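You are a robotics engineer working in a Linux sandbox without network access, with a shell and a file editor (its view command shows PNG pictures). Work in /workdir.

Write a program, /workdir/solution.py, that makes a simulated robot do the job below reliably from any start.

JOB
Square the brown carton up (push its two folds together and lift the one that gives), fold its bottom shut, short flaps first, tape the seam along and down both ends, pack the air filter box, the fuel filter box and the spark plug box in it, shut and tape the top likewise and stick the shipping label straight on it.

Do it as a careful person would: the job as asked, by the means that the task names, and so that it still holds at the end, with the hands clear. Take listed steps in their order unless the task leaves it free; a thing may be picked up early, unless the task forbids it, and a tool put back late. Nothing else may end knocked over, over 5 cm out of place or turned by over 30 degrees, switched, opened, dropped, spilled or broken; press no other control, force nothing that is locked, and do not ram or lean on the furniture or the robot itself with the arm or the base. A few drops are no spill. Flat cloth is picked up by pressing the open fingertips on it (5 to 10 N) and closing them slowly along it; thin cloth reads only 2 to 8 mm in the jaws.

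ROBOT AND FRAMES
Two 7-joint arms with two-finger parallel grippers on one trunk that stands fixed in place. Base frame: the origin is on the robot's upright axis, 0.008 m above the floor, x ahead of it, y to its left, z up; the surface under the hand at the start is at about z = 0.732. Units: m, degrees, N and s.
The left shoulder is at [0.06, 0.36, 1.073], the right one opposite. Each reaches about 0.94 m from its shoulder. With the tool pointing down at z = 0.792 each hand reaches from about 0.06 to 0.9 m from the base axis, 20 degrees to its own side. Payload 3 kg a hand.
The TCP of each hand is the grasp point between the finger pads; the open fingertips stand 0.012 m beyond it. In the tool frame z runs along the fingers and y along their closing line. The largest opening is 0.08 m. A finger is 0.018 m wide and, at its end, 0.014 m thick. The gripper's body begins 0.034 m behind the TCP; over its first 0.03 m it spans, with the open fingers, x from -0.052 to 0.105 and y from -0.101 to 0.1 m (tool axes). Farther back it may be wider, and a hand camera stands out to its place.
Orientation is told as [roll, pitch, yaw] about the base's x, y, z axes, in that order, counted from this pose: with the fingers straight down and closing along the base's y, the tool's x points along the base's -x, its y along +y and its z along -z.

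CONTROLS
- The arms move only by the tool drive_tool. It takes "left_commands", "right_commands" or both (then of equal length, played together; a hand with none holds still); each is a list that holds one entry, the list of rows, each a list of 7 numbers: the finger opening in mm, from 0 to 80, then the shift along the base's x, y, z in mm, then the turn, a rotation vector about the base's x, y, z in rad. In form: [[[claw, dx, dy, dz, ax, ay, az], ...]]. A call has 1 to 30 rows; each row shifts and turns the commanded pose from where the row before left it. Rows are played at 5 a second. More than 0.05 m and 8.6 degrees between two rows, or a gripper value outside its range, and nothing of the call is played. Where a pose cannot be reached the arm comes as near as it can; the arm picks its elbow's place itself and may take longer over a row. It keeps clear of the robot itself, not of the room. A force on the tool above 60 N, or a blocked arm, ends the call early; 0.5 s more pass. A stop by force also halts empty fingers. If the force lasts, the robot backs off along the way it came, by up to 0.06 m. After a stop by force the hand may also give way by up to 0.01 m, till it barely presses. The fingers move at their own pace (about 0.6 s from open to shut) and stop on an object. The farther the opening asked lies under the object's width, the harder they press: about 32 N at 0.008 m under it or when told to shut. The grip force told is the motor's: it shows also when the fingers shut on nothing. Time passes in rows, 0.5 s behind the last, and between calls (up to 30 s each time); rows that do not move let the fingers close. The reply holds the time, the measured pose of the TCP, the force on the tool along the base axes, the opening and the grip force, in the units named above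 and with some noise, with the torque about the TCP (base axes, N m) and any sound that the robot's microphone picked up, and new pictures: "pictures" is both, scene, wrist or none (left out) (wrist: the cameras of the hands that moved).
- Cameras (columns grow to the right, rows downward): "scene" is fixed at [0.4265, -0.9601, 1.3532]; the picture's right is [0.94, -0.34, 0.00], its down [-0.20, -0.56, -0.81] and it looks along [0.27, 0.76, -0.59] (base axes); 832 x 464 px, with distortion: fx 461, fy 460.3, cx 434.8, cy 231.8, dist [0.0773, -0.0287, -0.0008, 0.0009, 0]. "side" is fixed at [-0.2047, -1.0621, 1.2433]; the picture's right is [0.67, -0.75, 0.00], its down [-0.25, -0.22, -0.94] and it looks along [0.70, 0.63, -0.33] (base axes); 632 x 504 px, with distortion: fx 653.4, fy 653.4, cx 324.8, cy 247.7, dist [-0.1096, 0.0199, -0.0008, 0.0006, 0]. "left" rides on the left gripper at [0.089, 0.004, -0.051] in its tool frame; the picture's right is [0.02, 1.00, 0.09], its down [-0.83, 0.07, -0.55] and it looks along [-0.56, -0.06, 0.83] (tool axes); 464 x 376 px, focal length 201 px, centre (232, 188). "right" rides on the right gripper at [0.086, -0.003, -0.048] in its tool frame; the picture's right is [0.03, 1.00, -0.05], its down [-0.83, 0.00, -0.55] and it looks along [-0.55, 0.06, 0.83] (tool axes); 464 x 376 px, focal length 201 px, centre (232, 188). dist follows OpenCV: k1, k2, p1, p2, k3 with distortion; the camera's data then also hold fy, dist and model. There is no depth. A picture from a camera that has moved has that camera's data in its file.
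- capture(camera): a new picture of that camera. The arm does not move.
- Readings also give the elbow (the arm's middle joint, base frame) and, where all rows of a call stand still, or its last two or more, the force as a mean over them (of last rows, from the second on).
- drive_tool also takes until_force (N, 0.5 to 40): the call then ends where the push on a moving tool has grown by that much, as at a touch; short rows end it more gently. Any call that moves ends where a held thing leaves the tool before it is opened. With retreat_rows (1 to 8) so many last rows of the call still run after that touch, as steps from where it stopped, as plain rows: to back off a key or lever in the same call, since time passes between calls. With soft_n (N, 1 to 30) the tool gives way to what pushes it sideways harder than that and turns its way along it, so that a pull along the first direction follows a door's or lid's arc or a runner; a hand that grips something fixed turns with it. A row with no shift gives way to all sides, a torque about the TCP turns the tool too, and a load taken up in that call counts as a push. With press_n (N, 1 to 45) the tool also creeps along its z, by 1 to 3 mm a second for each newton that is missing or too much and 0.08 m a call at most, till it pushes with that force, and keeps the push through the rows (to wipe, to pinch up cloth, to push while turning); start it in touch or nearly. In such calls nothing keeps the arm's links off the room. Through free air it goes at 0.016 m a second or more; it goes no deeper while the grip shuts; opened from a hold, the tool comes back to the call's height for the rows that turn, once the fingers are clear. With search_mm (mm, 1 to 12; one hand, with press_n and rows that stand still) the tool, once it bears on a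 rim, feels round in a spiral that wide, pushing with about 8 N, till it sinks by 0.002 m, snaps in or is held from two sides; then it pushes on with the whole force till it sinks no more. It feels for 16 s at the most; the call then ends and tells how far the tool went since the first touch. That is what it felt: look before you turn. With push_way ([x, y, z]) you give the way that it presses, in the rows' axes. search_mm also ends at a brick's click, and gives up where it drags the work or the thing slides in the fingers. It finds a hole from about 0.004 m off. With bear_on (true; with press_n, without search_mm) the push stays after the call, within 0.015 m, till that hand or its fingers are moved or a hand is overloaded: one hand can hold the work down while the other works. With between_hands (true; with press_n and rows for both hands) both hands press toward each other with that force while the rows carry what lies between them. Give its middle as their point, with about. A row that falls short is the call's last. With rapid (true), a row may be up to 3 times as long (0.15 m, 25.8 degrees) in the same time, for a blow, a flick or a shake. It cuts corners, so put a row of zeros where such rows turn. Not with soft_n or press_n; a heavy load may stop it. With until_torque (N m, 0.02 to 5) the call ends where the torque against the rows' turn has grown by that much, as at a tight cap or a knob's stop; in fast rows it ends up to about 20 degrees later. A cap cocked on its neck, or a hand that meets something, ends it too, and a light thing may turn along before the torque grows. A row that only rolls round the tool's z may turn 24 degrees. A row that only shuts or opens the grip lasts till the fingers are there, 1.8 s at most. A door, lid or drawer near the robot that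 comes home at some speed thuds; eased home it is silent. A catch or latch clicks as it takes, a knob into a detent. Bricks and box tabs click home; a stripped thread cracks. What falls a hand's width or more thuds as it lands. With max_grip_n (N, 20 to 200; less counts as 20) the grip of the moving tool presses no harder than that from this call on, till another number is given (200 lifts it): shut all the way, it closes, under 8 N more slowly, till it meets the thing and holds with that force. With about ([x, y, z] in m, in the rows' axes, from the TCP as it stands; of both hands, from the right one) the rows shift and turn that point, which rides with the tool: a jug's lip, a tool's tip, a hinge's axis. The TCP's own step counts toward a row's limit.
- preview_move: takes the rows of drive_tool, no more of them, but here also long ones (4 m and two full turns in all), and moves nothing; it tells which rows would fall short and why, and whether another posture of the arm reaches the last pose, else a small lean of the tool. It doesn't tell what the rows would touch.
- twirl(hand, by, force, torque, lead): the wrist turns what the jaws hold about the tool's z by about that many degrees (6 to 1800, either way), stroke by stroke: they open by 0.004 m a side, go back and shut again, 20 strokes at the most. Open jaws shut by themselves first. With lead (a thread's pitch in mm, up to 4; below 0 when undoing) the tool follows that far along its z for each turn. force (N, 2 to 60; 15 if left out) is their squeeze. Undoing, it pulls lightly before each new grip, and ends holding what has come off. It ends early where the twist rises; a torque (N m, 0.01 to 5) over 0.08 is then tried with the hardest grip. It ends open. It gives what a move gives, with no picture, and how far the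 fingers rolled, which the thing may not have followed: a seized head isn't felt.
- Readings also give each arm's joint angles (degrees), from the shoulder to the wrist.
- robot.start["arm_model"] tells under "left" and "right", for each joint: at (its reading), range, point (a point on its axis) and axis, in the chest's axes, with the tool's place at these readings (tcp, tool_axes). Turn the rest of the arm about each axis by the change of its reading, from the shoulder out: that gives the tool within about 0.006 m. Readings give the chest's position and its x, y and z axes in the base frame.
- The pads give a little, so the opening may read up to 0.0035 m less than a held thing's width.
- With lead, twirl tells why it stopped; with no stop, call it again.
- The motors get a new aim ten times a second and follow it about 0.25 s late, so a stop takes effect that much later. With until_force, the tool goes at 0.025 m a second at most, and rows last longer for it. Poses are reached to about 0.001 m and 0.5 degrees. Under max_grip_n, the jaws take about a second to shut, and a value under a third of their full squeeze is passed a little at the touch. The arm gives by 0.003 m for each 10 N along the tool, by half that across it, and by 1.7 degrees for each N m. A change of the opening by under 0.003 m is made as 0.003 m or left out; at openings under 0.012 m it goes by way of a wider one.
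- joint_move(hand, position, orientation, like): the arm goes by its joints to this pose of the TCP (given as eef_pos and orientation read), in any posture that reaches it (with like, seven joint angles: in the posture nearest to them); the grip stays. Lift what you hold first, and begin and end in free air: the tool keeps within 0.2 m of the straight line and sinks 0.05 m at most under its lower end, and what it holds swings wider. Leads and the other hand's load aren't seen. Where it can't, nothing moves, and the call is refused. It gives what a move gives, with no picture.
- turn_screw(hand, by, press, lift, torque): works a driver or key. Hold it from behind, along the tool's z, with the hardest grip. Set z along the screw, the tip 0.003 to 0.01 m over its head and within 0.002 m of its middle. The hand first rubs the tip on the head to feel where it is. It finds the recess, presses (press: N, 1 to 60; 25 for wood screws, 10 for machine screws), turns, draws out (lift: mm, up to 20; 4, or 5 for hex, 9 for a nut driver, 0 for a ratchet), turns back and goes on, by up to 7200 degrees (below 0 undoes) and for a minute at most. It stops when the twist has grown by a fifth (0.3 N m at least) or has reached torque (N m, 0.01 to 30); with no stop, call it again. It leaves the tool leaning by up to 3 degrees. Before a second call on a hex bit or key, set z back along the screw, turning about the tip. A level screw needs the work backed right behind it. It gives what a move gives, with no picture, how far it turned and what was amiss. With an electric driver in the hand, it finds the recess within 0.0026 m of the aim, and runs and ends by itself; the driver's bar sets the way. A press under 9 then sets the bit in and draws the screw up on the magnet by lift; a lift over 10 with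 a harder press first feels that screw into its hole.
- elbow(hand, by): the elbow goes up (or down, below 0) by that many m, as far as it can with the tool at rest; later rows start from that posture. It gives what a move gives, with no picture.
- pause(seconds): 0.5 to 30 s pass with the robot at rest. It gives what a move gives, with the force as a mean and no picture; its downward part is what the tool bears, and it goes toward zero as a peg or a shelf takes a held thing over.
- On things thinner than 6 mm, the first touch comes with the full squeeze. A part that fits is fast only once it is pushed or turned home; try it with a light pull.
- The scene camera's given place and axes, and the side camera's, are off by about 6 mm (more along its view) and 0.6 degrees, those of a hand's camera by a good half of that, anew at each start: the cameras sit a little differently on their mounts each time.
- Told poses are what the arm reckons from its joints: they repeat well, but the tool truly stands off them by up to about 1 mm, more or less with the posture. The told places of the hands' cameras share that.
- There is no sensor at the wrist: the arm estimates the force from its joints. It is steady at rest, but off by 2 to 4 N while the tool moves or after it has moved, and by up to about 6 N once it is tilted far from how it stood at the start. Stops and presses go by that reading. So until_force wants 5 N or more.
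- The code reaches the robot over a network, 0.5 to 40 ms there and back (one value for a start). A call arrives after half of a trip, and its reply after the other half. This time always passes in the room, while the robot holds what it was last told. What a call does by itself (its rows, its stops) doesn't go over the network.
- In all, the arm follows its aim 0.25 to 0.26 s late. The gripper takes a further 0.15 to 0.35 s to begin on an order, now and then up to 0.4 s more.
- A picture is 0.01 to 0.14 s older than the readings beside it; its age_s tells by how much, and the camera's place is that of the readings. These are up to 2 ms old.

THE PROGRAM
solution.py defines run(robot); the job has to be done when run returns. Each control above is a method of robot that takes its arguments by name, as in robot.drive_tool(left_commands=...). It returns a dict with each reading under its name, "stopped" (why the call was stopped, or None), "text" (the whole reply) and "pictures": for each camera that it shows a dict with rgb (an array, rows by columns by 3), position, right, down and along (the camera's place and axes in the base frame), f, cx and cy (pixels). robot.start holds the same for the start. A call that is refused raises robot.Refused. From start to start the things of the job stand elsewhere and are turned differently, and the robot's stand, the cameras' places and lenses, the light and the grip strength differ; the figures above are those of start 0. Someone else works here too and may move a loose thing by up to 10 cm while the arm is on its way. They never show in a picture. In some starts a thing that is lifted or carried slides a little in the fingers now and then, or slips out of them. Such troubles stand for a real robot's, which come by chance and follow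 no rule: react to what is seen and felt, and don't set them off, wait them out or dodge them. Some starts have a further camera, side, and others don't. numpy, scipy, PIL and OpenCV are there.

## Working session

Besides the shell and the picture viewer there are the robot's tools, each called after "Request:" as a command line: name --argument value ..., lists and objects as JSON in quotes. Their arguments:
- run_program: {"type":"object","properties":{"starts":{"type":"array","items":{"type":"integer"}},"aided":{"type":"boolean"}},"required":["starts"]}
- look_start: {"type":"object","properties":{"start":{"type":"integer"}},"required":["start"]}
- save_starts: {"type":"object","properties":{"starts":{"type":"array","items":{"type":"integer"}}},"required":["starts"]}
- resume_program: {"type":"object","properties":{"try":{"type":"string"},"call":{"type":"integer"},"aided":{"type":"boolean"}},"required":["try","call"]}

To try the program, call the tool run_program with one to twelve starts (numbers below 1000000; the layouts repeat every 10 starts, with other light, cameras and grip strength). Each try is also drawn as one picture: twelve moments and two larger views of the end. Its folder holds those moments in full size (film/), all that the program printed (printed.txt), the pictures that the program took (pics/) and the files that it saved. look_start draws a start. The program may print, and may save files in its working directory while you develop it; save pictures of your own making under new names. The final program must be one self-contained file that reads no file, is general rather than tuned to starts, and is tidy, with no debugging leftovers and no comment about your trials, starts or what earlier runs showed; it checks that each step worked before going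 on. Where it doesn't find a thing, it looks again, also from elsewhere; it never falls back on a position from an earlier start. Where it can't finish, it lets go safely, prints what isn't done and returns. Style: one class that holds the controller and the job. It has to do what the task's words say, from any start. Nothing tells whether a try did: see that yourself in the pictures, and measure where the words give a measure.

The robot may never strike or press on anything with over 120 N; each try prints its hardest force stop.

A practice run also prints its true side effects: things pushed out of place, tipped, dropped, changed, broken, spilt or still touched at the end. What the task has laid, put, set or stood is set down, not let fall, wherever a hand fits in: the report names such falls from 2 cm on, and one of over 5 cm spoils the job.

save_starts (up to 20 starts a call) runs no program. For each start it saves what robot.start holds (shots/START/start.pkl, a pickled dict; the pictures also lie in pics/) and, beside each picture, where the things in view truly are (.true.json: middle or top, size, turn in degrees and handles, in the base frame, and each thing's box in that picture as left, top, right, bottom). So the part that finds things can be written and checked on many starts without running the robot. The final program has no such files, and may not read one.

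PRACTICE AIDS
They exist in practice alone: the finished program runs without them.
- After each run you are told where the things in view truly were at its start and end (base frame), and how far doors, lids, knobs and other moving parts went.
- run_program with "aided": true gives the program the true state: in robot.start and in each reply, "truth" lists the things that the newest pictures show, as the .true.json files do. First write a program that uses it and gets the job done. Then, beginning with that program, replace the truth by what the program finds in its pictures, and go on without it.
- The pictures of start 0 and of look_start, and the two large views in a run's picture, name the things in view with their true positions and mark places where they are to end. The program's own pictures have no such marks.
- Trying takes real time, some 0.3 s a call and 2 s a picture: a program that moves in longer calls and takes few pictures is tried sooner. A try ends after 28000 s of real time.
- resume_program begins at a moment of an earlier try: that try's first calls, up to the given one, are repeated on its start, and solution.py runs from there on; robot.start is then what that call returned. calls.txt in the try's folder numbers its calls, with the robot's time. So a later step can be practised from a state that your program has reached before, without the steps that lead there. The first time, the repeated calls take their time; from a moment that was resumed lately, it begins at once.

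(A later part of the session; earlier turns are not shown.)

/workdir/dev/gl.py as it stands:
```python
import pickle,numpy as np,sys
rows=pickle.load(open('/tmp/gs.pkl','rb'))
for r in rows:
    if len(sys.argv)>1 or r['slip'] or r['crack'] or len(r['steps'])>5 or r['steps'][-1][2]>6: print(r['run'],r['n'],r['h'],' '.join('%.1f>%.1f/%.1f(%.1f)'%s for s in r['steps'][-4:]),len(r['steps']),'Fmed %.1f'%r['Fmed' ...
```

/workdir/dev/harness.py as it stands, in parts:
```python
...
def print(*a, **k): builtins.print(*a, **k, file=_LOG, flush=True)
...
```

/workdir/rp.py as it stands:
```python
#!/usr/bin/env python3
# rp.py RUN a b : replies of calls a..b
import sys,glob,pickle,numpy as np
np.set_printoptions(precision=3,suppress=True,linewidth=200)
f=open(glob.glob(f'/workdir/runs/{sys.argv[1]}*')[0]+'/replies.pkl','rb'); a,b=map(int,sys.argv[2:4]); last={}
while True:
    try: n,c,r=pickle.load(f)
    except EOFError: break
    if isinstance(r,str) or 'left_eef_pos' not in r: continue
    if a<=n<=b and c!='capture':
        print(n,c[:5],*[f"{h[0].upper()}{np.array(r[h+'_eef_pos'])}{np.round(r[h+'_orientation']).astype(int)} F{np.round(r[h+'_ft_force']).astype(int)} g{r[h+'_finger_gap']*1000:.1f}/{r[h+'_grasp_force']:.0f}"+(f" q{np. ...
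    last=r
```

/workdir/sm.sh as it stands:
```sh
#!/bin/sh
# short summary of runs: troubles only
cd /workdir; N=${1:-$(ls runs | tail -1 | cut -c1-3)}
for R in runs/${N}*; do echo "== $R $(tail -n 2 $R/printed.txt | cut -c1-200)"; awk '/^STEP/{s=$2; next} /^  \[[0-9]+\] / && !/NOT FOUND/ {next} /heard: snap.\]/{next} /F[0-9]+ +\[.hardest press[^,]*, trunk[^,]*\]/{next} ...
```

Request:
run_program --starts '[150,151,152,153,154,155,156,157,158,159]' --aided true

```text
start 150: the program ran to its end; ended at 1475 s after 702 calls; force stops 0; side effects: none; picture: runs/134_start150/film.png
truly, at the start (base frame, m): brown carton middle [0.66, -0.335, 0.734], turned -97.0 degrees; air filter box middle [0.63, -0.12, 0.751], turned -107.0 degrees; brown carton inside top [0.615, -0.33, 0.81], turned -97.0 degrees; fuel filter box middle [0.738, -0.162, 0.751], turned 170.0 degrees; spark plug box middle [0.693, 0.0, 0.745], turned 77.0 degrees; shipping label middle [0.796, -0.023, 0.807], turned -119.0 degrees; brown carton front bottom flap middle [0.571, -0.324, 0.734], turned to 0.0 degrees (shut 90.0, open 0.0); brown carton left bottom flap middle [0.58, -0.29, 0.74], turned to 0.0 degrees (shut 90.0, open 0.0); brown carton back bottom flap middle [0.553, -0.473, 0.743], turned to 0.0 degrees (shut 90.0, open 0.0); brown carton right bottom flap middle [0.552, -0.508, 0.736], turned to -0.0 degrees (shut 90.0, open 0.0); brown carton left wall middle [0.664, -0.301, 0.74], turned to 2.0 degrees (shut 90.0, open 0.0); brown carton back wall middle [0.641, -0.484, 0.743], turned to 178.0 degrees (shut 90.0, open 0.0); brown carton right wall middle [0.636, -0.519, 0.736], turned to 2.0 degrees (shut 90.0, open 0.0); brown carton left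 top flap middle [0.748, -0.311, 0.74], turned to 0.0 degrees (shut 90.0, open 0.0); brown carton front top flap middle [0.748, -0.347, 0.734], turned to 0.0 degrees (shut 90.0, open 0.0); brown carton back top flap middle [0.729, -0.495, 0.743], turned to 0.0 degrees (shut 90.0, open 0.0)
truly, at the end (base frame, m): brown carton middle [0.626, -0.228, 0.784], turned 174.0 degrees; air filter box middle [0.637, -0.167, 0.754], turned -96.0 degrees; brown carton inside top [0.634, -0.152, 0.74], turned 174.0 degrees; fuel filter box middle [0.641, -0.138, 0.792], turned -96.0 degrees; spark plug box middle [0.58, -0.128, 0.752], turned 80.0 degrees; shipping label middle [0.631, -0.127, 0.837], turned -97.0 degrees; brown carton front top flap middle [0.63, -0.19, 0.835], turned to 90.3 degrees (shut 90.0, open 0.0); brown carton right top flap middle [0.558, -0.143, 0.829], turned to 93.8 degrees (shut 90.0, open 0.0); brown carton right wall middle [0.52, -0.14, 0.784], turned to 88.3 degrees (shut 90.0, open 0.0); brown carton back top flap middle [0.634, -0.113, 0.835], turned to 90.4 degrees (shut 90.0, open 0.0); brown carton left top flap middle [0.705, -0.16, 0.83], turned to 91.2 degrees (shut 90.0, open 0.0); brown carton front bottom flap middle [0.63, -0.19, 0.734], turned to 90.0 degrees (shut 90.0, open 0.0); brown carton right bottom flap middle [0.558, -0.143, 0.737], turned to 89.7 degrees (shut 90.0, open 0.0)
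truly, parts that move: brown carton front bottom flap turns from 90 (shut) to 0 (open) degrees: 0 at the start, -88.9 to 90.4 on the way, 90 at the end; brown carton left bottom flap turns from 90 (shut) to 0 (open) degrees: 0 at the start, 0 to 152.3 on the way, 89.8 at the end; brown carton back bottom flap turns from 90 (shut) to 0 (open) degrees: 0 at the start, -87.1 to 90.4 on the way, 90 at the end; brown carton right bottom flap turns from 90 (shut) to 0 (open) degrees: -0 at the start, -0 to 150.6 on the way, 89.7 at the end; brown carton left wall turns from 90 (shut) to 0 (open) degrees: 2 at the start, 2 to 135 on the way, 88.3 at the end; brown carton back wall turns from 90 (shut) to 0 (open) degrees: 178 at the start, 45 to 178 on the way, 91.7 at the end; brown carton right wall turns from 90 (shut) to 0 (open) degrees: 2 at the start, 2 to 135 on the way, 88.3 at the end; brown carton left top flap turns from 90 (shut) to 0 (open) degrees: 0 at the start, -1.5 to 146.6 on the way, 91.2 at the end

start 151: the program ran to its end; ended at 1400 s after 646 calls; force stops 0; side effects: none; picture: runs/134_start151/film.png
truly, at the start (base frame, m): brown carton middle [0.755, -0.373, 0.745], turned -107.0 degrees; air filter box middle [0.618, -0.2, 0.762], turned 130.0 degrees; brown carton inside top [0.712, -0.359, 0.822], turned -107.0 degrees; fuel filter box middle [0.798, -0.079, 0.762], turned -23.0 degrees; spark plug box middle [0.736, -0.163, 0.757], turned -96.0 degrees; shipping label middle [0.918, -0.122, 0.819], turned -97.0 degrees; brown carton back bottom flap middle [0.626, -0.489, 0.754], turned to 0.0 degrees (shut 90.0, open 0.0); brown carton right bottom flap middle [0.619, -0.524, 0.748], turned to -0.0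 degrees (shut 90.0, open 0.0); brown carton front bottom flap middle [0.67, -0.346, 0.745], turned to 0.0 degrees (shut 90.0, open 0.0); label feeder middle [0.944, -0.126, 0.781], turned -97.0 degrees; brown carton back wall middle [0.71, -0.516, 0.754], turned to 178.0 degrees (shut 90.0, open 0.0); brown carton left bottom flap middle [0.684, -0.314, 0.752], turned to 0.0 degrees (shut 90.0, open 0.0); brown carton right wall middle [0.7, -0.55, 0.748], turned to 2.0 degrees (shut 90.0, open 0.0); brown carton left wall middle [0.766, -0.339, 0.752], turned to 2.0 degrees (shut 90.0, open 0.0)
truly, at the end (base frame, m): brown carton middle [0.672, -0.013, 0.796], turned 173.0 degrees; air filter box middle [0.684, 0.047, 0.766], turned 83.0 degrees; brown carton inside top [0.682, 0.063, 0.751], turned 173.0 degrees; fuel filter box middle [0.686, 0.046, 0.803], turned -98.0 degrees; spark plug box middle [0.623, 0.053, 0.764], turned -97.0 degrees; shipping label middle [0.686, 0.088, 0.848], turned -97.0 degrees; brown carton right wall middle [0.57, 0.078, 0.796], turned to 89.0 degrees (shut 90.0, open 0.0); brown carton back top flap middle [0.685, 0.102, 0.846], turned to 90.4 degrees (shut 90.0, open 0.0); brown carton back wall middle [0.69, 0.139, 0.796], turned to 91.0 degrees (shut 90.0, open 0.0)
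truly, parts that move: brown carton back bottom flap turns from 90 (shut) to 0 (open) degrees: 0 at the start, -87.6 to 90.4 on the way, 90 at the end; brown carton right bottom flap turns from 90 (shut) to 0 (open) degrees: -0 at the start, -0 to 153.2 on the way, 89.7 at the end; brown carton front bottom flap turns from 90 (shut) to 0 (open) degrees: 0 at the start, -88.3 to 90.4 on the way, 90 at the end; brown carton back wall turns from 90 (shut) to 0 (open) degrees: 178 at the start, 45 to 178 on the way, 91 at the end; brown carton left bottom flap turns from 90 (shut) to 0 (open) degrees: 0 at the start, 0 to 148.9 on the way, 89.7 at the end; brown carton right wall turns from 90 (shut) to 0 (open) degrees: 2 at the start, 2 to 135 on the way, 89 at the end; brown carton left wall turns from 90 (shut) to 0 (open) degrees: 2 at the start, 2 to 135 on the way, 89 at the end; brown carton right top flap turns from 90 (shut) to 0 (open) degrees: -0 at the start, -0 to 151.9 on the way, 92.3 at the end

start 152: the program ran to its end; ended at 1365 s after 655 calls; force stops 0; side effects: none; picture: runs/134_start152/film.png
truly, at the start (base frame, m): brown carton middle [0.738, -0.039, 0.744], turned -107.0 degrees; air filter box middle [0.62, 0.221, 0.761], turned 145.0 degrees; brown carton inside top [0.695, -0.026, 0.821], turned -107.0 degrees; fuel filter box middle [0.765, 0.164, 0.761], turned 137.0 degrees; spark plug box middle [0.752, 0.316, 0.756], turned 100.0 degrees; shipping label middle [0.933, 0.18, 0.817], turned -78.0 degrees; brown carton back bottom flap middle [0.609, -0.156, 0.753], turned to 0.0 degrees (shut 90.0, open 0.0); brown carton back wall middle [0.694, -0.182, 0.753], turned to 178.0 degrees (shut 90.0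, open 0.0); brown carton right bottom flap middle [0.603, -0.191, 0.747], turned to -0.0 degrees (shut 90.0, open 0.0); brown carton front bottom flap middle [0.653, -0.013, 0.744], turned to 0.0 degrees (shut 90.0, open 0.0); brown carton back top flap middle [0.779, -0.208, 0.753], turned to 0.0 degrees (shut 90.0, open 0.0); brown carton left bottom flap middle [0.667, 0.02, 0.751], turned to 0.0 degrees (shut 90.0, open 0.0); brown carton left wall middle [0.748, -0.005, 0.751], turned to 2.0 degrees (shut 90.0, open 0.0); brown carton front top flap middle [0.823, -0.064, 0.744], turned to 0.0 degrees (shut 90.0, open 0.0); brown carton left top flap middle [0.829, -0.03, 0.751], turned to 0.0 degrees (shut 90.0, open 0.0)
truly, at the end (base frame, m): brown carton middle [0.661, -0.1, 0.795], turned 169.0 degrees; air filter box middle [0.678, -0.038, 0.765], turned -101.0 degrees; brown carton inside top [0.676, -0.025, 0.75], turned 169.0 degrees; fuel filter box middle [0.678, -0.041, 0.803], turned 79.0 degrees; spark plug box middle [0.619, -0.031, 0.763], turned -101.0 degrees; shipping label middle [0.673, -0.001, 0.847], turned -101.0 degrees
truly, parts that move: brown carton back bottom flap turns from 90 (shut) to 0 (open) degrees: 0 at the start, -87 to 90.4 on the way, 90 at the end; brown carton back wall turns from 90 (shut) to 0 (open) degrees: 178 at the start, 45.5 to 178 on the way, 91.1 at the end; brown carton right bottom flap turns from 90 (shut) to 0 (open) degrees: -0 at the start, -0 to 148.9 on the way, 89.7 at the end; brown carton front bottom flap turns from 90 (shut) to 0 (open) degrees: 0 at the start, -88.1 to 90.5 on the way, 90 at the end; brown carton back top flap turns from 90 (shut) to 0 (open) degrees: 0 at the start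, -86.8 to 90.4 on the way, 90.4 at the end; brown carton left bottom flap turns from 90 (shut) to 0 (open) degrees: 0 at the start, 0 to 153.1 on the way, 90.1 at the end; brown carton left wall turns from 90 (shut) to 0 (open) degrees: 2 at the start, 2 to 134.5 on the way, 88.9 at the end; brown carton front top flap turns from 90 (shut) to 0 (open) degrees: 0 at the start, -86.8 to 90.4 on the way, 90.3 at the end

start 153: the program ran to its end; ended at 1333 s after 626 calls; force stops 0; side effects: none; picture: runs/134_start153/film.png
truly, at the start (base frame, m): brown carton middle [0.74, 0.001, 0.749], turned -104.0 degrees; air filter box middle [0.659, 0.206, 0.767], turned -112.0 degrees; brown carton inside top [0.696, 0.012, 0.825], turned -104.0 degrees; fuel filter box middle [0.793, 0.19, 0.767], turned 109.0 degrees; spark plug box middle [0.747, 0.299, 0.761], turned 175.0 degrees; shipping label middle [0.91, 0.198, 0.822], turned -93.0 degrees; brown carton back bottom flap middle [0.618, -0.123, 0.758], turned to 0.0 degrees (shut 90.0, open 0.0); brown carton right bottom flap middle [0.613, -0.158, 0.751], turned to -0.0 degrees (shut 90.0, open 0.0); brown carton back wall middle [0.704, -0.144, 0.758], turned to 178.0 degrees (shut 90.0, open 0.0); brown carton right wall middle [0.696, -0.179, 0.751], turned to 2.0 degrees (shut 90.0, open 0.0); brown carton front bottom flap middle [0.653, 0.022, 0.749], turned to 0.0 degrees (shut 90.0, open 0.0); brown carton left bottom flap middle [0.665, 0.056, 0.755], turned to 0.0 degrees (shut 90.0, open 0.0); brown carton right top flap middle [0.778, -0.198, 0.751], turned to -0.0 degrees (shut 90.0, open 0.0); brown carton back top flap middle [0.79, -0.165, 0.758], turned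 to 0.0 degrees (shut 90.0, open 0.0); brown carton left wall middle [0.748, 0.036, 0.755], turned to 2.0 degrees (shut 90.0, open 0.0)
truly, at the end (base frame, m): brown carton middle [0.656, -0.159, 0.799], turned 164.0 degrees; air filter box middle [0.678, -0.101, 0.771], turned 75.0 degrees; brown carton inside top [0.677, -0.085, 0.755], turned 164.0 degrees; fuel filter box middle [0.676, -0.103, 0.811], turned 74.0 degrees; spark plug box middle [0.623, -0.086, 0.768], turned 76.0 degrees; shipping label middle [0.679, -0.061, 0.852], turned -106.0 degrees; brown carton front top flap middle [0.667, -0.123, 0.85], turned to 90.3 degrees (shut 90.0, open 0.0); brown carton right top flap middle [0.605, -0.064, 0.845], turned to 92.0 degrees (shut 90.0, open 0.0)
truly, parts that move: brown carton back bottom flap turns from 90 (shut) to 0 (open) degrees: 0 at the start, -87.6 to 90.4 on the way, 90 at the end; brown carton right bottom flap turns from 90 (shut) to 0 (open) degrees: -0 at the start, -0 to 149.5 on the way, 89.7 at the end; brown carton back wall turns from 90 (shut) to 0 (open) degrees: 178 at the start, 45 to 178 on the way, 91.8 at the end; brown carton right wall turns from 90 (shut) to 0 (open) degrees: 2 at the start, 2 to 135 on the way, 88.2 at the end; brown carton front bottom flap turns from 90 (shut) to 0 (open) degrees: 0 at the start, -88.4 to 90.4 on the way, 90 at the end; brown carton left bottom flap turns from 90 (shut) to 0 (open) degrees: 0 at the start, 0 to 152.7 on the way, 89.9 at the end; brown carton right top flap turns from 90 (shut) to 0 (open) degrees: -0 at the start, -0 to 151.4 on the way, 92 at the end; brown carton back top flap turns from 90 (shut) to 0 (open) degrees: 0 at the start, -86.7 to 90.4 on the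 way, 90.4 at the end

start 154: the program ran to its end; ended at 1380 s after 651 calls; force stops 0; side effects: none; picture: runs/134_start154/film.png
truly, at the start (base frame, m): brown carton middle [0.715, -0.127, 0.746], turned -93.0 degrees; air filter box middle [0.621, 0.074, 0.764], turned 13.0 degrees; brown carton inside top [0.671, -0.124, 0.823], turned -93.0 degrees; fuel filter box middle [0.771, 0.091, 0.764], turned -116.0 degrees; spark plug box middle [0.753, 0.312, 0.758], turned -92.0 degrees; shipping label middle [0.873, 0.174, 0.82], turned -87.0 degrees; brown carton back bottom flap middle [0.619, -0.272, 0.755], turned to 0.0 degrees (shut 90.0, open 0.0); brown carton back wall middle [0.707, -0.277, 0.755], turned to 178.0 degrees (shut 90.0, open 0.0); brown carton right bottom flap middle [0.621, -0.307, 0.749], turned to -0.0 degrees (shut 90.0, open 0.0); brown carton right wall middle [0.705, -0.312, 0.749], turned to 2.0 degrees (shut 90.0, open 0.0); brown carton back top flap middle [0.796, -0.281, 0.755], turned to 0.0 degrees (shut 90.0, open 0.0); brown carton front bottom flap middle [0.627, -0.122, 0.746], turned to 0.0 degrees (shut 90.0, open 0.0); brown carton right top flap middle [0.79, -0.316, 0.749], turned to -0.0 degrees (shut 90.0, open 0.0); brown carton left bottom flap middle [0.633, -0.087, 0.753], turned to 0.0 degrees (shut 90.0, open 0.0); brown carton left wall middle [0.717, -0.092, 0.753], turned to 2.0 degrees (shut 90.0, open 0.0); brown carton front top flap middle [0.804, -0.132, 0.746], turned to 0.0 degrees (shut 90.0, open 0.0)
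truly, at the end (base frame, m): brown carton middle [0.652, -0.088, 0.797], turned 171.0 degrees; air filter box middle [0.666, -0.03, 0.768], turned -97.0 degrees; brown carton inside top [0.664, -0.012, 0.752], turned 171.0 degrees; fuel filter box middle [0.667, -0.03, 0.807], turned 81.0 degrees; spark plug box middle [0.605, -0.017, 0.765], turned 80.0 degrees; shipping label middle [0.664, 0.012, 0.849], turned -98.0 degrees
truly, parts that move: brown carton back bottom flap turns from 90 (shut) to 0 (open) degrees: 0 at the start, -88.1 to 90.4 on the way, 90 at the end; brown carton back wall turns from 90 (shut) to 0 (open) degrees: 178 at the start, 45 to 178 on the way, 91.2 at the end; brown carton right bottom flap turns from 90 (shut) to 0 (open) degrees: -0 at the start, -0 to 149.2 on the way, 89.7 at the end; brown carton right wall turns from 90 (shut) to 0 (open) degrees: 2 at the start, 2 to 135 on the way, 88.8 at the end; brown carton back top flap turns from 90 (shut) to 0 (open) degrees: 0 at the start, -87 to 90.4 on the way, 90.4 at the end; brown carton front bottom flap turns from 90 (shut) to 0 (open) degrees: 0 at the start, -88.1 to 90.5 on the way, 90 at the end; brown carton right top flap turns from 90 (shut) to 0 (open) degrees: -0 at the start, -0 to 154.1 on the way, 93.7 at the end; brown carton left bottom flap turns from 90 (shut) to 0 (open) degrees: 0 at the start, 0 to 153.9 on the way, 90.6 at the end

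start 155: the program ran to its end; ended at 1424 s after 698 calls; force stops 0; side effects: spark plug box broken; picture: runs/134_start155/film.png
truly, at the start (base frame, m): brown carton middle [0.7, -0.16, 0.742], turned -59.0 degrees; air filter box middle [0.595, 0.088, 0.761], turned 113.0 degrees; brown carton inside top [0.662, -0.183, 0.818], turned -59.0 degrees; fuel filter box middle [0.834, 0.032, 0.761], turned 166.0 degrees; spark plug box middle [0.685, 0.201, 0.755], turned -113.0 degrees; shipping label middle [0.905, 0.225, 0.815], turned -95.0 degrees; brown carton left bottom flap middle [0.609, -0.174, 0.748], turned to 0.0 degrees (shut 90.0, open 0.0); brown carton front bottom flap middle [0.624, -0.206, 0.742], turned to 0.0 degrees (shut 90.0, open 0.0); brown carton back bottom flap middle [0.701, -0.335, 0.751], turned to 0.0 degrees (shut 90.0, open 0.0); brown carton left wall middle [0.682, -0.13, 0.748], turned to 2.0 degrees (shut 90.0, open 0.0); brown carton right bottom flap middle [0.723, -0.363, 0.744], turned to -0.0 degrees (shut 90.0, open 0.0); brown carton back wall middle [0.777, -0.289, 0.751], turned to 178.0 degrees (shut 90.0, open 0.0); brown carton right wall middle [0.796, -0.319, 0.744], turned to 2.0 degrees (shut 90.0, open 0.0); brown carton left top flap middle [0.755, -0.087, 0.748], turned to 0.0 degrees (shut 90.0, open 0.0); brown carton front top flap middle [0.776, -0.115, 0.742], turned to 0.0 degrees (shut 90.0, open 0.0); label feeder middle [0.931, 0.222, 0.777], turned -95.0 degrees
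truly, at the end (base frame, m): brown carton middle [0.658, -0.084, 0.792], turned 164.0 degrees; air filter box middle [0.679, -0.019, 0.766], turned -106.0 degrees; brown carton inside top [0.679, -0.01, 0.748], turned 164.0 degrees; fuel filter box middle [0.679, -0.026, 0.809], turned 74.0 degrees; spark plug box middle [0.622, -0.013, 0.762], turned 74.0 degrees; shipping label middle [0.682, 0.016, 0.845], turned -107.0 degrees
truly, parts that move: brown carton left bottom flap turns from 90 (shut) to 0 (open) degrees: 0 at the start, 0 to 152.5 on the way, 89.7 at the end; brown carton front bottom flap turns from 90 (shut) to 0 (open) degrees: 0 at the start, -88.1 to 90.4 on the way, 90 at the end; brown carton back bottom flap turns from 90 (shut) to 0 (open) degrees: 0 at the start, -87.6 to 90.4 on the way, 90 at the end; brown carton left wall turns from 90 (shut) to 0 (open) degrees: 2 at the start, 2 to 135 on the way, 88.1 at the end; brown carton right bottom flap turns from 90 (shut) to 0 (open) degrees: -0 at the start, -0 to 151.2 on the way, 89.7 at the end; brown carton back wall turns from 90 (shut) to 0 (open) degrees: 178 at the start, 45 to 178 on the way, 91.9 at the end; brown carton right wall turns from 90 (shut) to 0 (open) degrees: 2 at the start, 2 to 135 on the way, 88.1 at the end; brown carton left top flap turns from 90 (shut) to 0 (open) degrees: 0 at the start, -1.6 to 149.8 on the way, 91 at the end

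start 156: the program ran to its end; ended at 1318 s after 611 calls; force stops 0; side effects: none; picture: runs/134_start156/film.png
truly, at the start (base frame, m): brown carton middle [0.703, -0.138, 0.747], turned -86.0 degrees; air filter box middle [0.68, 0.252, 0.765], turned 167.0 degrees; brown carton inside top [0.658, -0.141, 0.824], turned -86.0 degrees; fuel filter box middle [0.796, 0.106, 0.765], turned 158.0 degrees; spark plug box middle [0.667, 0.14, 0.759], turned 64.0 degrees; shipping label middle [0.857, 0.215, 0.821], turned -112.0 degrees; brown carton back bottom flap middle [0.625, -0.294, 0.756], turned to 0.0 degrees (shut 90.0, open 0.0); brown carton right bottom flap middle [0.632, -0.328, 0.75], turned to -0.0 degrees (shut 90.0, open 0.0); brown carton front bottom flap middle [0.614, -0.144, 0.747], turned to 0.0 degrees (shut 90.0, open 0.0); brown carton back wall middle [0.714, -0.287, 0.756], turned to 178.0 degrees (shut 90.0, open 0.0); brown carton left bottom flap middle [0.616, -0.109, 0.754], turned to 0.0 degrees (shut 90.0, open 0.0); brown carton right wall middle [0.716, -0.322, 0.75], turned to 2.0 degrees (shut 90.0, open 0.0); brown carton left wall middle [0.7, -0.103, 0.754], turned to 2.0 degrees (shut 90.0, open 0.0); brown carton back top flap middle [0.802, -0.281, 0.756], turned to 0.0 degrees (shut 90.0, open 0.0); brown carton right top flap middle [0.801, -0.316, 0.75], turned to -0.0 degrees (shut 90.0, open 0.0); brown carton front top flap middle [0.791, -0.131, 0.747], turned to 0.0 degrees (shut 90.0, open 0.0)
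truly, at the end (base frame, m): brown carton middle [0.649, -0.146, 0.798], turned 167.0 degrees; air filter box middle [0.665, -0.087, 0.769], turned 78.0 degrees; brown carton inside top [0.665, -0.072, 0.753], turned 167.0 degrees; fuel filter box middle [0.667, -0.086, 0.808], turned -102.0 degrees; spark plug box middle [0.609, -0.077, 0.766], turned 78.0 degrees; shipping label middle [0.669, -0.045, 0.85], turned -102.0 degrees; brown carton front top flap middle [0.657, -0.109, 0.848], turned to 90.2 degrees (shut 90.0, open 0.0); brown carton right top flap middle [0.591, -0.054, 0.842], turned to 93.5 degrees (shut 90.0, open 0.0)
truly, parts that move: brown carton back bottom flap turns from 90 (shut) to 0 (open) degrees: 0 at the start, -87.6 to 90.4 on the way, 90 at the end; brown carton right bottom flap turns from 90 (shut) to 0 (open) degrees: -0 at the start, -0 to 148.8 on the way, 89.7 at the end; brown carton front bottom flap turns from 90 (shut) to 0 (open) degrees: 0 at the start, -88.5 to 90.5 on the way, 90 at the end; brown carton back wall turns from 90 (shut) to 0 (open) degrees: 178 at the start, 45 to 178 on the way, 91.8 at the end; brown carton left bottom flap turns from 90 (shut) to 0 (open) degrees: 0 at the start, 0 to 154.1 on the way, 90.7 at the end; brown carton right wall turns from 90 (shut) to 0 (open) degrees: 2 at the start, 2 to 135 on the way, 88.2 at the end; brown carton left wall turns from 90 (shut) to 0 (open) degrees: 2 at the start, 2 to 135 on the way, 88.2 at the end; brown carton back top flap turns from 90 (shut) to 0 (open) degrees: 0 at the start, -86.8 to 90.5 on the way, 90.4 at the end

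start 157: the program ran to its end; ended at 1391 s after 667 calls; force stops 0; side effects: none; picture: runs/134_start157/film.png
truly, at the start (base frame, m): brown carton middle [0.726, -0.034, 0.739], turned -82.0 degrees; air filter box middle [0.591, 0.195, 0.759], turned 64.0 degrees; brown carton inside top [0.682, -0.04, 0.816], turned -82.0 degrees; fuel filter box middle [0.64, 0.332, 0.759], turned 108.0 degrees; spark plug box middle [0.894, 0.14, 0.752], turned 132.0 degrees; shipping label middle [0.85, 0.282, 0.812], turned -80.0 degrees; brown carton front bottom flap middle [0.638, -0.047, 0.739], turned to 0.0 degrees (shut 90.0, open 0.0); brown carton back bottom flap middle [0.659, -0.195, 0.748], turned to 0.0 degrees (shut 90.0, open 0.0); brown carton left bottom flap middle [0.637, -0.011, 0.746], turned to 0.0 degrees (shut 90.0, open 0.0); brown carton right bottom flap middle [0.668, -0.229, 0.742], turned to -0.0 degrees (shut 90.0, open 0.0); brown carton back wall middle [0.747, -0.182, 0.748], turned to 178.0 degrees (shut 90.0, open 0.0); brown carton left wall middle [0.721, 0.001, 0.746], turned to 2.0 degrees (shut 90.0, open 0.0); brown carton right wall middle [0.752, -0.217, 0.742], turned to 2.0 degrees (shut 90.0, open 0.0); label feeder middle [0.875, 0.287, 0.775], turned -80.0 degrees; brown carton left top flap middle [0.805, 0.013, 0.746], turned to 0.0 degrees (shut 90.0, open 0.0); brown carton front top flap middle [0.814, -0.021, 0.739], turned to 0.0 degrees (shut 90.0, open 0.0)
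truly, at the end (base frame, m): brown carton middle [0.648, -0.078, 0.79], turned 168.0 degrees; air filter box middle [0.663, -0.016, 0.762], turned 78.0 degrees; brown carton inside top [0.664, -0.003, 0.745], turned 168.0 degrees; fuel filter box middle [0.667, -0.019, 0.805], turned 78.0 degrees; spark plug box middle [0.599, -0.005, 0.759], turned 76.0 degrees; shipping label middle [0.664, 0.023, 0.842], turned -102.0 degrees
truly, parts that move: brown carton front bottom flap turns from 90 (shut) to 0 (open) degrees: 0 at the start, -86.6 to 90.4 on the way, 90 at the end; brown carton back bottom flap turns from 90 (shut) to 0 (open) degrees: 0 at the start, -88.3 to 90.3 on the way, 90 at the end; brown carton left bottom flap turns from 90 (shut) to 0 (open) degrees: 0 at the start, 0 to 154.7 on the way, 90.5 at the end; brown carton right bottom flap turns from 90 (shut) to 0 (open) degrees: -0 at the start, -0 to 149.4 on the way, 89.7 at the end; brown carton back wall turns from 90 (shut) to 0 (open) degrees: 178 at the start, 45.6 to 178 on the way, 92.4 at the end; brown carton left wall turns from 90 (shut) to 0 (open) degrees: 2 at the start, 2 to 134.4 on the way, 87.6 at the end; brown carton right wall turns from 90 (shut) to 0 (open) degrees: 2 at the start, 2 to 134.4 on the way, 87.6 at the end; brown carton left top flap turns from 90 (shut) to 0 (open) degrees: 0 at the start, -3.4 to 148.6 on the way, 90.2 at the end

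start 158: the program ran to its end; ended at 1523 s after 739 calls; force stops 0; side effects: none; picture: runs/134_start158/film.png
truly, at the start (base frame, m): brown carton middle [0.662, -0.298, 0.745], turned -69.0 degrees; air filter box middle [0.61, 0.009, 0.763], turned 96.0 degrees; brown carton inside top [0.62, -0.315, 0.822], turned -69.0 degrees; fuel filter box middle [0.884, -0.201, 0.763], turned -73.0 degrees; spark plug box middle [0.716, -0.054, 0.757], turned -37.0 degrees; shipping label middle [0.905, -0.04, 0.819], turned -90.0 degrees; brown carton front bottom flap middle [0.579, -0.331, 0.745], turned to 0.0 degrees (shut 90.0, open 0.0); brown carton left bottom flap middle [0.57, -0.297, 0.752], turned to 0.0 degrees (shut 90.0, open 0.0); brown carton back bottom flap middle [0.634, -0.47, 0.754], turned to 0.0 degrees (shut 90.0, open 0.0); brown carton left wall middle [0.649, -0.266, 0.752], turned to 2.0 degrees (shut 90.0, open 0.0); brown carton right bottom flap middle [0.65, -0.501, 0.748], turned to -0.0 degrees (shut 90.0, open 0.0); brown carton back wall middle [0.716, -0.438, 0.754], turned to 178.0 degrees (shut 90.0, open 0.0); brown carton left top flap middle [0.728, -0.234, 0.752], turned to 0.0 degrees (shut 90.0, open 0.0); brown carton front top flap middle [0.744, -0.266, 0.745], turned to 0.0 degrees (shut 90.0, open 0.0); brown carton back top flap middle [0.799, -0.405, 0.754], turned to 0.0 degrees (shut 90.0, open 0.0); brown carton right top flap middle [0.808, -0.439, 0.748], turned to -0.0 degrees (shut 90.0, open 0.0)
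truly, at the end (base frame, m): brown carton middle [0.612, -0.255, 0.796], turned 169.0 degrees; air filter box middle [0.628, -0.197, 0.766], turned -100.0 degrees; brown carton inside top [0.627, -0.18, 0.751], turned 169.0 degrees; fuel filter box middle [0.635, -0.165, 0.805], turned -101.0 degrees; spark plug box middle [0.569, -0.184, 0.764], turned -100.0 degrees; shipping label middle [0.627, -0.155, 0.848], turned -101.0 degrees; brown carton front top flap middle [0.62, -0.217, 0.846], turned to 90.3 degrees (shut 90.0, open 0.0); brown carton right top flap middle [0.552, -0.164, 0.839], turned to 94.8 degrees (shut 90.0, open 0.0); brown carton right wall middle [0.515, -0.158, 0.796], turned to 87.9 degrees (shut 90.0, open 0.0); brown carton back top flap middle [0.629, -0.141, 0.846], turned to 90.4 degrees (shut 90.0, open 0.0); brown carton left top flap middle [0.697, -0.194, 0.842], turned to 90.6 degrees (shut 90.0, open 0.0); brown carton front bottom flap middle [0.62, -0.217, 0.745], turned to 90.0 degrees (shut 90.0, open 0.0); brown carton right bottom flap middle [0.553, -0.164, 0.749], turned to 89.7 degrees (shut 90.0, open 0.0); red tape gun middle [0.676, -0.67, 0.772], turned 47.0 degrees; brown carton left wall middle [0.734, -0.2, 0.796], turned to 87.9 degrees (shut 90.0, open 0.0); brown carton back wall middle [0.637, -0.103, 0.796], turned to 92.1 degrees (shut 90.0, open 0.0)
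truly, parts that move: brown carton front bottom flap turns from 90 (shut) to 0 (open) degrees: 0 at the start, -88.1 to 90.5 on the way, 90 at the end; brown carton left bottom flap turns from 90 (shut) to 0 (open) degrees: 0 at the start, 0 to 154.9 on the way, 91.2 at the end; brown carton back bottom flap turns from 90 (shut) to 0 (open) degrees: 0 at the start, -87.9 to 90.4 on the way, 90 at the end; brown carton left wall turns from 90 (shut) to 0 (open) degrees: 2 at the start, 2 to 135 on the way, 87.9 at the end; brown carton right bottom flap turns from 90 (shut) to 0 (open) degrees: -0 at the start, -0 to 147.3 on the way, 89.7 at the end; brown carton back wall turns from 90 (shut) to 0 (open) degrees: 178 at the start, 45 to 178 on the way, 92.1 at the end; brown carton left top flap turns from 90 (shut) to 0 (open) degrees: 0 at the start, -1.6 to 144.4 on the way, 90.6 at the end; brown carton front top flap turns from 90 (shut) to 0 (open) degrees: 0 at the start, -86.8 to 90.4 on the way, 90.3 at the end

start 159: the program ran to its end; ended at 1364 s after 653 calls; force stops 0; side effects: none; picture: runs/134_start159/film.png
truly, at the start (base frame, m): brown carton middle [0.72, -0.077, 0.74], turned -84.0 degrees; air filter box middle [0.787, 0.089, 0.76], turned 13.0 degrees; brown carton inside top [0.676, -0.082, 0.817], turned -84.0 degrees; fuel filter box middle [0.902, 0.119, 0.76], turned -57.0 degrees; spark plug box middle [0.595, 0.175, 0.753], turned 97.0 degrees; shipping label middle [0.841, 0.239, 0.813], turned -88.0 degrees; brown carton back bottom flap middle [0.647, -0.235, 0.749], turned to 0.0 degrees (shut 90.0, open 0.0); brown carton right bottom flap middle [0.655, -0.27, 0.743], turned to -0.0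 degrees (shut 90.0, open 0.0); brown carton front bottom flap middle [0.632, -0.086, 0.74], turned to 0.0 degrees (shut 90.0, open 0.0); brown carton back wall middle [0.736, -0.226, 0.749], turned to 178.0 degrees (shut 90.0, open 0.0); brown carton left bottom flap middle [0.632, -0.051, 0.746], turned to 0.0 degrees (shut 90.0, open 0.0); brown carton right wall middle [0.739, -0.262, 0.743], turned to 2.0 degrees (shut 90.0, open 0.0); brown carton left wall middle [0.717, -0.042, 0.746], turned to 2.0 degrees (shut 90.0, open 0.0); brown carton back top flap middle [0.824, -0.217, 0.749], turned to 0.0 degrees (shut 90.0, open 0.0); brown carton right top flap middle [0.824, -0.253, 0.743], turned to -0.0 degrees (shut 90.0, open 0.0); brown carton front top flap middle [0.809, -0.068, 0.74], turned to 0.0 degrees (shut 90.0, open 0.0)
truly, at the end (base frame, m): brown carton middle [0.652, -0.122, 0.791], turned 170.0 degrees; air filter box middle [0.666, -0.057, 0.765], turned -100.0 degrees; brown carton inside top [0.665, -0.046, 0.746], turned 170.0 degrees; fuel filter box middle [0.666, -0.062, 0.808], turned -100.0 degrees; spark plug box middle [0.609, -0.052, 0.76], turned -99.0 degrees; shipping label middle [0.666, -0.023, 0.843], turned -100.0 degrees; brown carton front top flap middle [0.659, -0.084, 0.841], turned to 90.3 degrees (shut 90.0, open 0.0)
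truly, parts that move: brown carton back bottom flap turns from 90 (shut) to 0 (open) degrees: 0 at the start, -87.9 to 90.4 on the way, 90 at the end; brown carton right bottom flap turns from 90 (shut) to 0 (open) degrees: -0 at the start, -0 to 151.6 on the way, 89.7 at the end; brown carton front bottom flap turns from 90 (shut) to 0 (open) degrees: 0 at the start, -87.6 to 90.4 on the way, 90 at the end; brown carton back wall turns from 90 (shut) to 0 (open) degrees: 178 at the start, 45 to 178 on the way, 91.5 at the end; brown carton left bottom flap turns from 90 (shut) to 0 (open) degrees: 0 at the start, 0 to 149.8 on the way, 89.7 at the end; brown carton right wall turns from 90 (shut) to 0 (open) degrees: 2 at the start, 2 to 135 on the way, 88.5 at the end; brown carton left wall turns from 90 (shut) to 0 (open) degrees: 2 at the start, 2 to 135 on the way, 88.5 at the end; brown carton back top flap turns from 90 (shut) to 0 (open) degrees: 0 at the start, -86.2 to 90.4 on the way, 90.3 at the end
```

```bash
cd /workdir; ./sm.sh 134 10 | grep -v elbow; python3 dev/gs.py 134; python3 dev/gl.py
```

```text
== runs/134_start150 
22:END (call 702, t 1475, cpu 52)
== runs/134_start151 
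12: [398] spark v[398] [0.5, 0.5, 0.24] NOT FOUND
12: [407] spark v[407] [0.35, 0.4, 0.24] NOT FOUND
22:END (call 646, t 1400, cpu 42)
== runs/134_start152 
22:END (call 655, t 1365, cpu 39)
== runs/134_start153 
22:END (call 626, t 1333, cpu 49)
== runs/134_start154 
9: [244] drive_tool F3 stopped in row 3 (right hand): the held thing left the tool; the commanded pose is now the measured one ['heard: thud']
9:fetch_gun: it slipped out of the fingers
17: [522] drive_tool F2 stopped in row 7 (right hand): the held thing left the tool; the commanded pose is now the measured one []
17:fetch_gun: it slipped out of the fingers
22:END (call 651, t 1380, cpu 41)
== runs/134_start155 
12: [419] drive_tool F2 ['heard: crack']
12:pack: it slipped out of the fingers
22:END (call 698, t 1424, cpu 41)
== runs/134_start156 
22:END (call 611, t 1318, cpu 42)
== runs/134_start157 
22:END (call 667, t 1391, cpu 56)
== runs/134_start158 
17: [573] drive_tool F21 ['heard: snap, rip']
17:tape_seam: the tape does not lie as it should
17: [604] drive_tool F3 ['right hand OOR: row 4 (row 4: the arm is stretched; short by 0.006 m and 0.0 degrees)']
22:END (call 739, t 1523, cpu 49)
== runs/134_start159 
1: [84] spark v[84] [0.0, 0.43] NOT FOUND
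22:END (call 653, t 1364, cpu 48)
58
134_start152 58 l 56.9>52.9/0.2(1.5) 56.9>52.1/0.5(1.5) 57.1>52.1/6.2(1.5) 3 Fmed 6.1  
134_start152 422 l 31.9>27.1/0.1(1.5) 31.9>26.5/2.5(1.5) 32.3>26.2/6.3(1.5) 3 Fmed 5.9  
134_start152 452 l 56.9>52.9/0.0(1.5) 56.9>52.1/0.7(1.5) 57.1>52.1/6.5(1.5) 3 Fmed 5.8  
134_start155 419 l 35.0>29.8/0.0(1.5) 35.0>29.5/2.4(1.5) 35.7>25.4/20.1(2.2) 3 Fmed 20.1  CRACK
134_start155 452 l 35.0>27.0/0.1(1.5) 35.0>26.4/0.5(1.5) 35.3>26.0/3.2(1.6) 35.0>26.0/3.2(1.5) 7 Fmed 3.2  
134_start156 60 l 33.7>28.6/0.1(1.5) 33.7>27.5/0.1(1.5) 33.7>27.5/1.6(1.6) 33.7>27.2/21.0(2.3) 4 Fmed 21.5  
134_start156 381 l 33.7>28.9/0.1(1.5) 33.7>27.9/0.1(1.6) 33.7>27.5/1.4(1.5) 33.7>27.2/21.3(1.5) 4 Fmed 21.6  
```

```bash
cd /workdir; ./rp.py 134_start156 50 61 | awk '{print $1,$NF}' | tr '\n' ' '; cat > solution.py <<'EOF'
import numpy as np
def run(robot):
    last=[robot.start]
    def go(rows,**k):
        r=robot.drive_tool(left_commands=[rows],**k); dt=r['t']-last[0]['t']; last[0]=r
        return r['left_finger_gap']*1000,r['left_grasp_force'],dt
    def row(o,a=0): return [float(o),0,0,0,0,0,a]
    for name,lead in (('lead 1.3',1.3),('lead 0',0)):
        print(name)
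        for N in np.arange(27.8,25.9,-0.15):
            out=[]
            for _ in range(4):
                g0=go([row(33.7)]*3,max_grip_n=200)[0]
                out.append('%.1f>%.1f/%.1f(%.1f)'%(g0,*go([row(N-lead,0.02),row(N,-0.02)]+[row(N)]*3)))
            print('%.2f'%N,*out)
EOF
```

```text
50 g79.9/0 51 g49.6/0 53 g33.7/0 54 g28.6/0 55 g33.7/0 56 g27.5/0 57 g33.7/0 58 g27.5/2 59 g33.7/0 60 g27.2/21 61 g27.2/22 
```

Request:
resume_program --try "134_start156" --call 55

```text
start 156: the program ran to its end; ended at 435 s after 208 calls; force stops 0; side effects: spark plug box is still touched; picture: runs/135_start156/film.png
truly, at the start (base frame, m): brown carton middle [0.703, -0.138, 0.747], turned -86.0 degrees; air filter box middle [0.68, 0.252, 0.765], turned 167.0 degrees; brown carton inside top [0.658, -0.141, 0.824], turned -86.0 degrees; fuel filter box middle [0.796, 0.106, 0.765], turned 158.0 degrees; spark plug box middle [0.667, 0.14, 0.759], turned 64.0 degrees; shipping label middle [0.857, 0.215, 0.821], turned -112.0 degrees; brown carton back bottom flap middle [0.625, -0.294, 0.756], turned to 0.0 degrees (shut 90.0, open 0.0); brown carton right bottom flap middle [0.632, -0.328, 0.75], turned to -0.0 degrees (shut 90.0, open 0.0); brown carton front bottom flap middle [0.614, -0.144, 0.747], turned to 0.0 degrees (shut 90.0, open 0.0); brown carton back wall middle [0.714, -0.287, 0.756], turned to 178.0 degrees (shut 90.0, open 0.0); brown carton left bottom flap middle [0.616, -0.109, 0.754], turned to 0.0 degrees (shut 90.0, open 0.0); brown carton right wall middle [0.716, -0.322, 0.75], turned to 2.0 degrees (shut 90.0, open 0.0); brown carton left wall middle [0.7, -0.103, 0.754], turned to 2.0 degrees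 (shut 90.0, open 0.0); brown carton back top flap middle [0.802, -0.281, 0.756], turned to 0.0 degrees (shut 90.0, open 0.0); brown carton right top flap middle [0.801, -0.316, 0.75], turned to -0.0 degrees (shut 90.0, open 0.0); brown carton front top flap middle [0.791, -0.131, 0.747], turned to 0.0 degrees (shut 90.0, open 0.0)
truly, at the end (base frame, m): brown carton middle [0.703, -0.138, 0.747], turned -86.0 degrees; air filter box middle [0.68, 0.252, 0.765], turned 167.0 degrees; brown carton inside top [0.658, -0.141, 0.824], turned -86.0 degrees; fuel filter box middle [0.796, 0.106, 0.765], turned 158.0 degrees; spark plug box middle [0.67, 0.148, 0.759], turned 64.0 degrees; shipping label middle [0.857, 0.215, 0.821], turned -112.0 degrees; label feeder middle [0.881, 0.205, 0.783], turned -112.0 degrees; brown carton left wall middle [0.7, -0.103, 0.754], turned to 2.0 degrees (shut 90.0, open 0.0); brown carton left bottom flap middle [0.616, -0.109, 0.754], turned to 0.0 degrees (shut 90.0, open 0.0); brown carton left top flap middle [0.785, -0.096, 0.754], turned to 0.0 degrees (shut 90.0, open 0.0); brown carton front bottom flap middle [0.614, -0.144, 0.747], turned to 0.0 degrees (shut 90.0, open 0.0); brown carton front top flap middle [0.791, -0.131, 0.747], turned to 0.0 degrees (shut 90.0, open 0.0); brown carton back bottom flap middle [0.625, -0.294, 0.756], turned to 0.0 degrees (shut 90.0, open 0.0); brown carton back wall middle [0.714, -0.287, 0.756], turned to 178.0 degrees (shut 90.0, open 0.0); brown carton right bottom flap middle [0.632, -0.328, 0.75], turned to -0.0 degrees (shut 90.0, open 0.0); brown carton right wall middle [0.716, -0.322, 0.75], turned to 2.0 degrees (shut 90.0, open 0.0)
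truly, parts that move: brown carton back bottom flap turns from 90 (shut) to 0 (open) degrees: 0 at the start, 0 to 0 on the way, 0 at the end; brown carton right bottom flap turns from 90 (shut) to 0 (open) degrees: -0 at the start, -0 to -0 on the way, -0 at the end; brown carton front bottom flap turns from 90 (shut) to 0 (open) degrees: 0 at the start, 0 to 0 on the way, 0 at the end; brown carton back wall turns from 90 (shut) to 0 (open) degrees: 178 at the start, 178 to 178 on the way, 178 at the end; brown carton left bottom flap turns from 90 (shut) to 0 (open) degrees: 0 at the start, 0 to 0 on the way, 0 at the end; brown carton right wall turns from 90 (shut) to 0 (open) degrees: 2 at the start, 2 to 2 on the way, 2 at the end; brown carton left wall turns from 90 (shut) to 0 (open) degrees: 2 at the start, 2 to 2 on the way, 2 at the end; brown carton back top flap turns from 90 (shut) to 0 (open) degrees: 0 at the start, 0 to 0 on the way, 0 at the end
lead 1.3
27.80 33.7>27.5/0.0(2.0) 33.7>27.5/0.1(1.5) 33.7>27.5/0.1(1.6) 33.7>27.5/0.1(1.5)
27.65 33.7>27.5/0.0(1.5) 33.7>27.5/0.0(1.5) 33.7>27.5/0.0(1.5) 33.7>27.5/0.0(1.6)
27.50 33.7>27.5/0.0(1.5) 33.7>27.5/0.1(1.5) 33.7>27.5/0.0(1.6) 33.7>27.9/0.1(1.5)
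27.35 33.7>27.9/0.0(1.5) 33.7>27.9/0.1(1.5) 33.7>27.9/0.1(1.5) 33.7>27.9/0.1(1.6)
27.20 33.7>27.5/1.7(1.5) 33.7>27.5/0.1(1.5) 33.7>27.5/0.1(1.6) 33.7>27.5/0.4(1.5)
27.05 33.7>27.5/2.3(1.6) 33.7>27.2/21.7(2.1) 33.3>27.2/21.4(2.0) 33.3>27.2/22.0(2.1)
26.90 34.3>27.5/2.1(2.1) 33.7>27.5/2.5(1.5) 33.7>27.5/2.3(1.5) 33.7>27.5/1.7(1.6)
26.75 33.7>27.5/1.6(1.5) 33.7>27.5/1.7(1.6) 33.7>27.5/2.8(1.5) 33.7>27.5/2.6(1.5)
26.60 33.7>27.5/2.7(1.6) 33.7>27.5/1.7(1.5) 33.7>27.5/1.9(1.5) 33.7>27.5/2.4(1.6)
26.45 33.7>27.5/2.4(1.5) 33.7>27.5/2.0(1.6) 33.7>27.5/2.0(1.5) 33.7>27.5/2.5(1.5)
26.30 33.7>27.5/4.8(2.1) 33.7>27.5/4.2(2.0) 33.7>27.5/4.3(2.0) 33.7>27.5/4.5(2.1)
26.15 33.7>27.5/4.2(2.1) 33.7>27.5/4.3(2.0) 33.7>27.5/4.6(2.0) 33.7>27.5/4.1(2.1)
26.00 33.7>27.5/5.8(1.5) 33.3>27.5/5.8(1.5) 33.3>27.5/6.8(2.1) 33.3>27.5/6.9(1.5)
lead 0
27.80 33.3>27.5/0.2(1.5) 33.7>27.5/0.1(1.6) 33.7>27.5/0.0(1.5) 33.7>27.5/0.1(1.5)
27.65 33.7>27.5/0.2(1.5) 33.7>27.5/0.0(1.5) 33.7>27.5/0.1(1.6) 33.7>27.5/0.0(1.5)
27.50 33.7>27.5/0.1(1.5) 33.7>27.5/0.1(1.6) 33.7>27.5/0.1(1.5) 33.7>27.5/0.2(1.6)
27.35 33.7>27.5/0.2(1.5) 33.7>27.5/0.1(1.5) 33.7>27.5/0.1(1.6) 33.7>27.5/0.0(1.5)
27.20 33.7>27.5/1.7(1.5) 33.7>27.5/0.3(1.5) 33.7>27.5/0.0(1.5) 33.7>27.2/21.7(1.3)
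27.05 33.3>27.2/22.0(1.5) 34.3>27.2/20.9(1.2) 34.3>27.2/21.7(1.5) 34.3>27.2/21.4(1.2)
26.90 34.3>27.2/22.0(2.1) 34.3>27.5/2.3(2.9) 33.7>27.5/2.6(1.6) 33.7>27.5/2.8(1.5)
26.75 33.7>27.5/2.1(1.5) 33.7>27.5/2.5(1.6) 33.7>27.5/1.9(1.5) 33.7>27.5/2.5(1.6)
26.60 33.7>27.5/2.7(1.6) 33.7>27.5/2.2(1.5) 33.7>27.5/2.6(1.6) 33.7>27.5/2.4(1.5)
26.45 33.7>27.5/2.5(1.5) 33.7>27.5/1.9(1.6) 33.7>27.5/2.5(1.5) 33.7>27.5/3.0(1.6)
26.30 33.7>27.5/4.9(2.0) 33.3>27.5/4.3(2.0) 33.7>27.5/4.6(2.1) 33.7>27.5/4.3(2.1)
26.15 33.7>27.5/4.5(2.0) 33.7>27.5/4.0(2.0) 33.7>27.5/4.6(2.1) 33.7>27.5/4.6(2.1)
26.00 33.7>27.5/6.5(1.5) 33.7>27.5/5.8(1.5) 33.3>27.5/6.3(1.5) 33.3>27.5/6.2(1.5)
```

```bash
cd /workdir && cat runs/135*/printed.txt | wc -l; sed -n 1,40p dev/h3.py | cut -c1-200
```

```text
28
_t=Dev.touch
def touch(self,hand,way,force=6):
    f0=self.force(hand)[2]; z0=self.pose(hand)[0][2]
    if not self.nudge(hand, way, step=0.003, until_force=force): raise RuntimeError
    z1,f1=self.pose(hand)[0][2],self.force(hand)[2]
    self.nudge(hand, 0.001 * unit(way), hold=1)
    z2,f2=self.pose(hand)[0][2],self.force(hand)[2]
    print(f'TO {self.n} {hand[0]} {force} way {(z0-z1)*1000:.1f} then {(z1-z2)*1000:.1f} F {f0:.1f} {f1:.1f} {f2:.1f}')
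    return self.pose(hand)[0]
Dev.touch=touch
```

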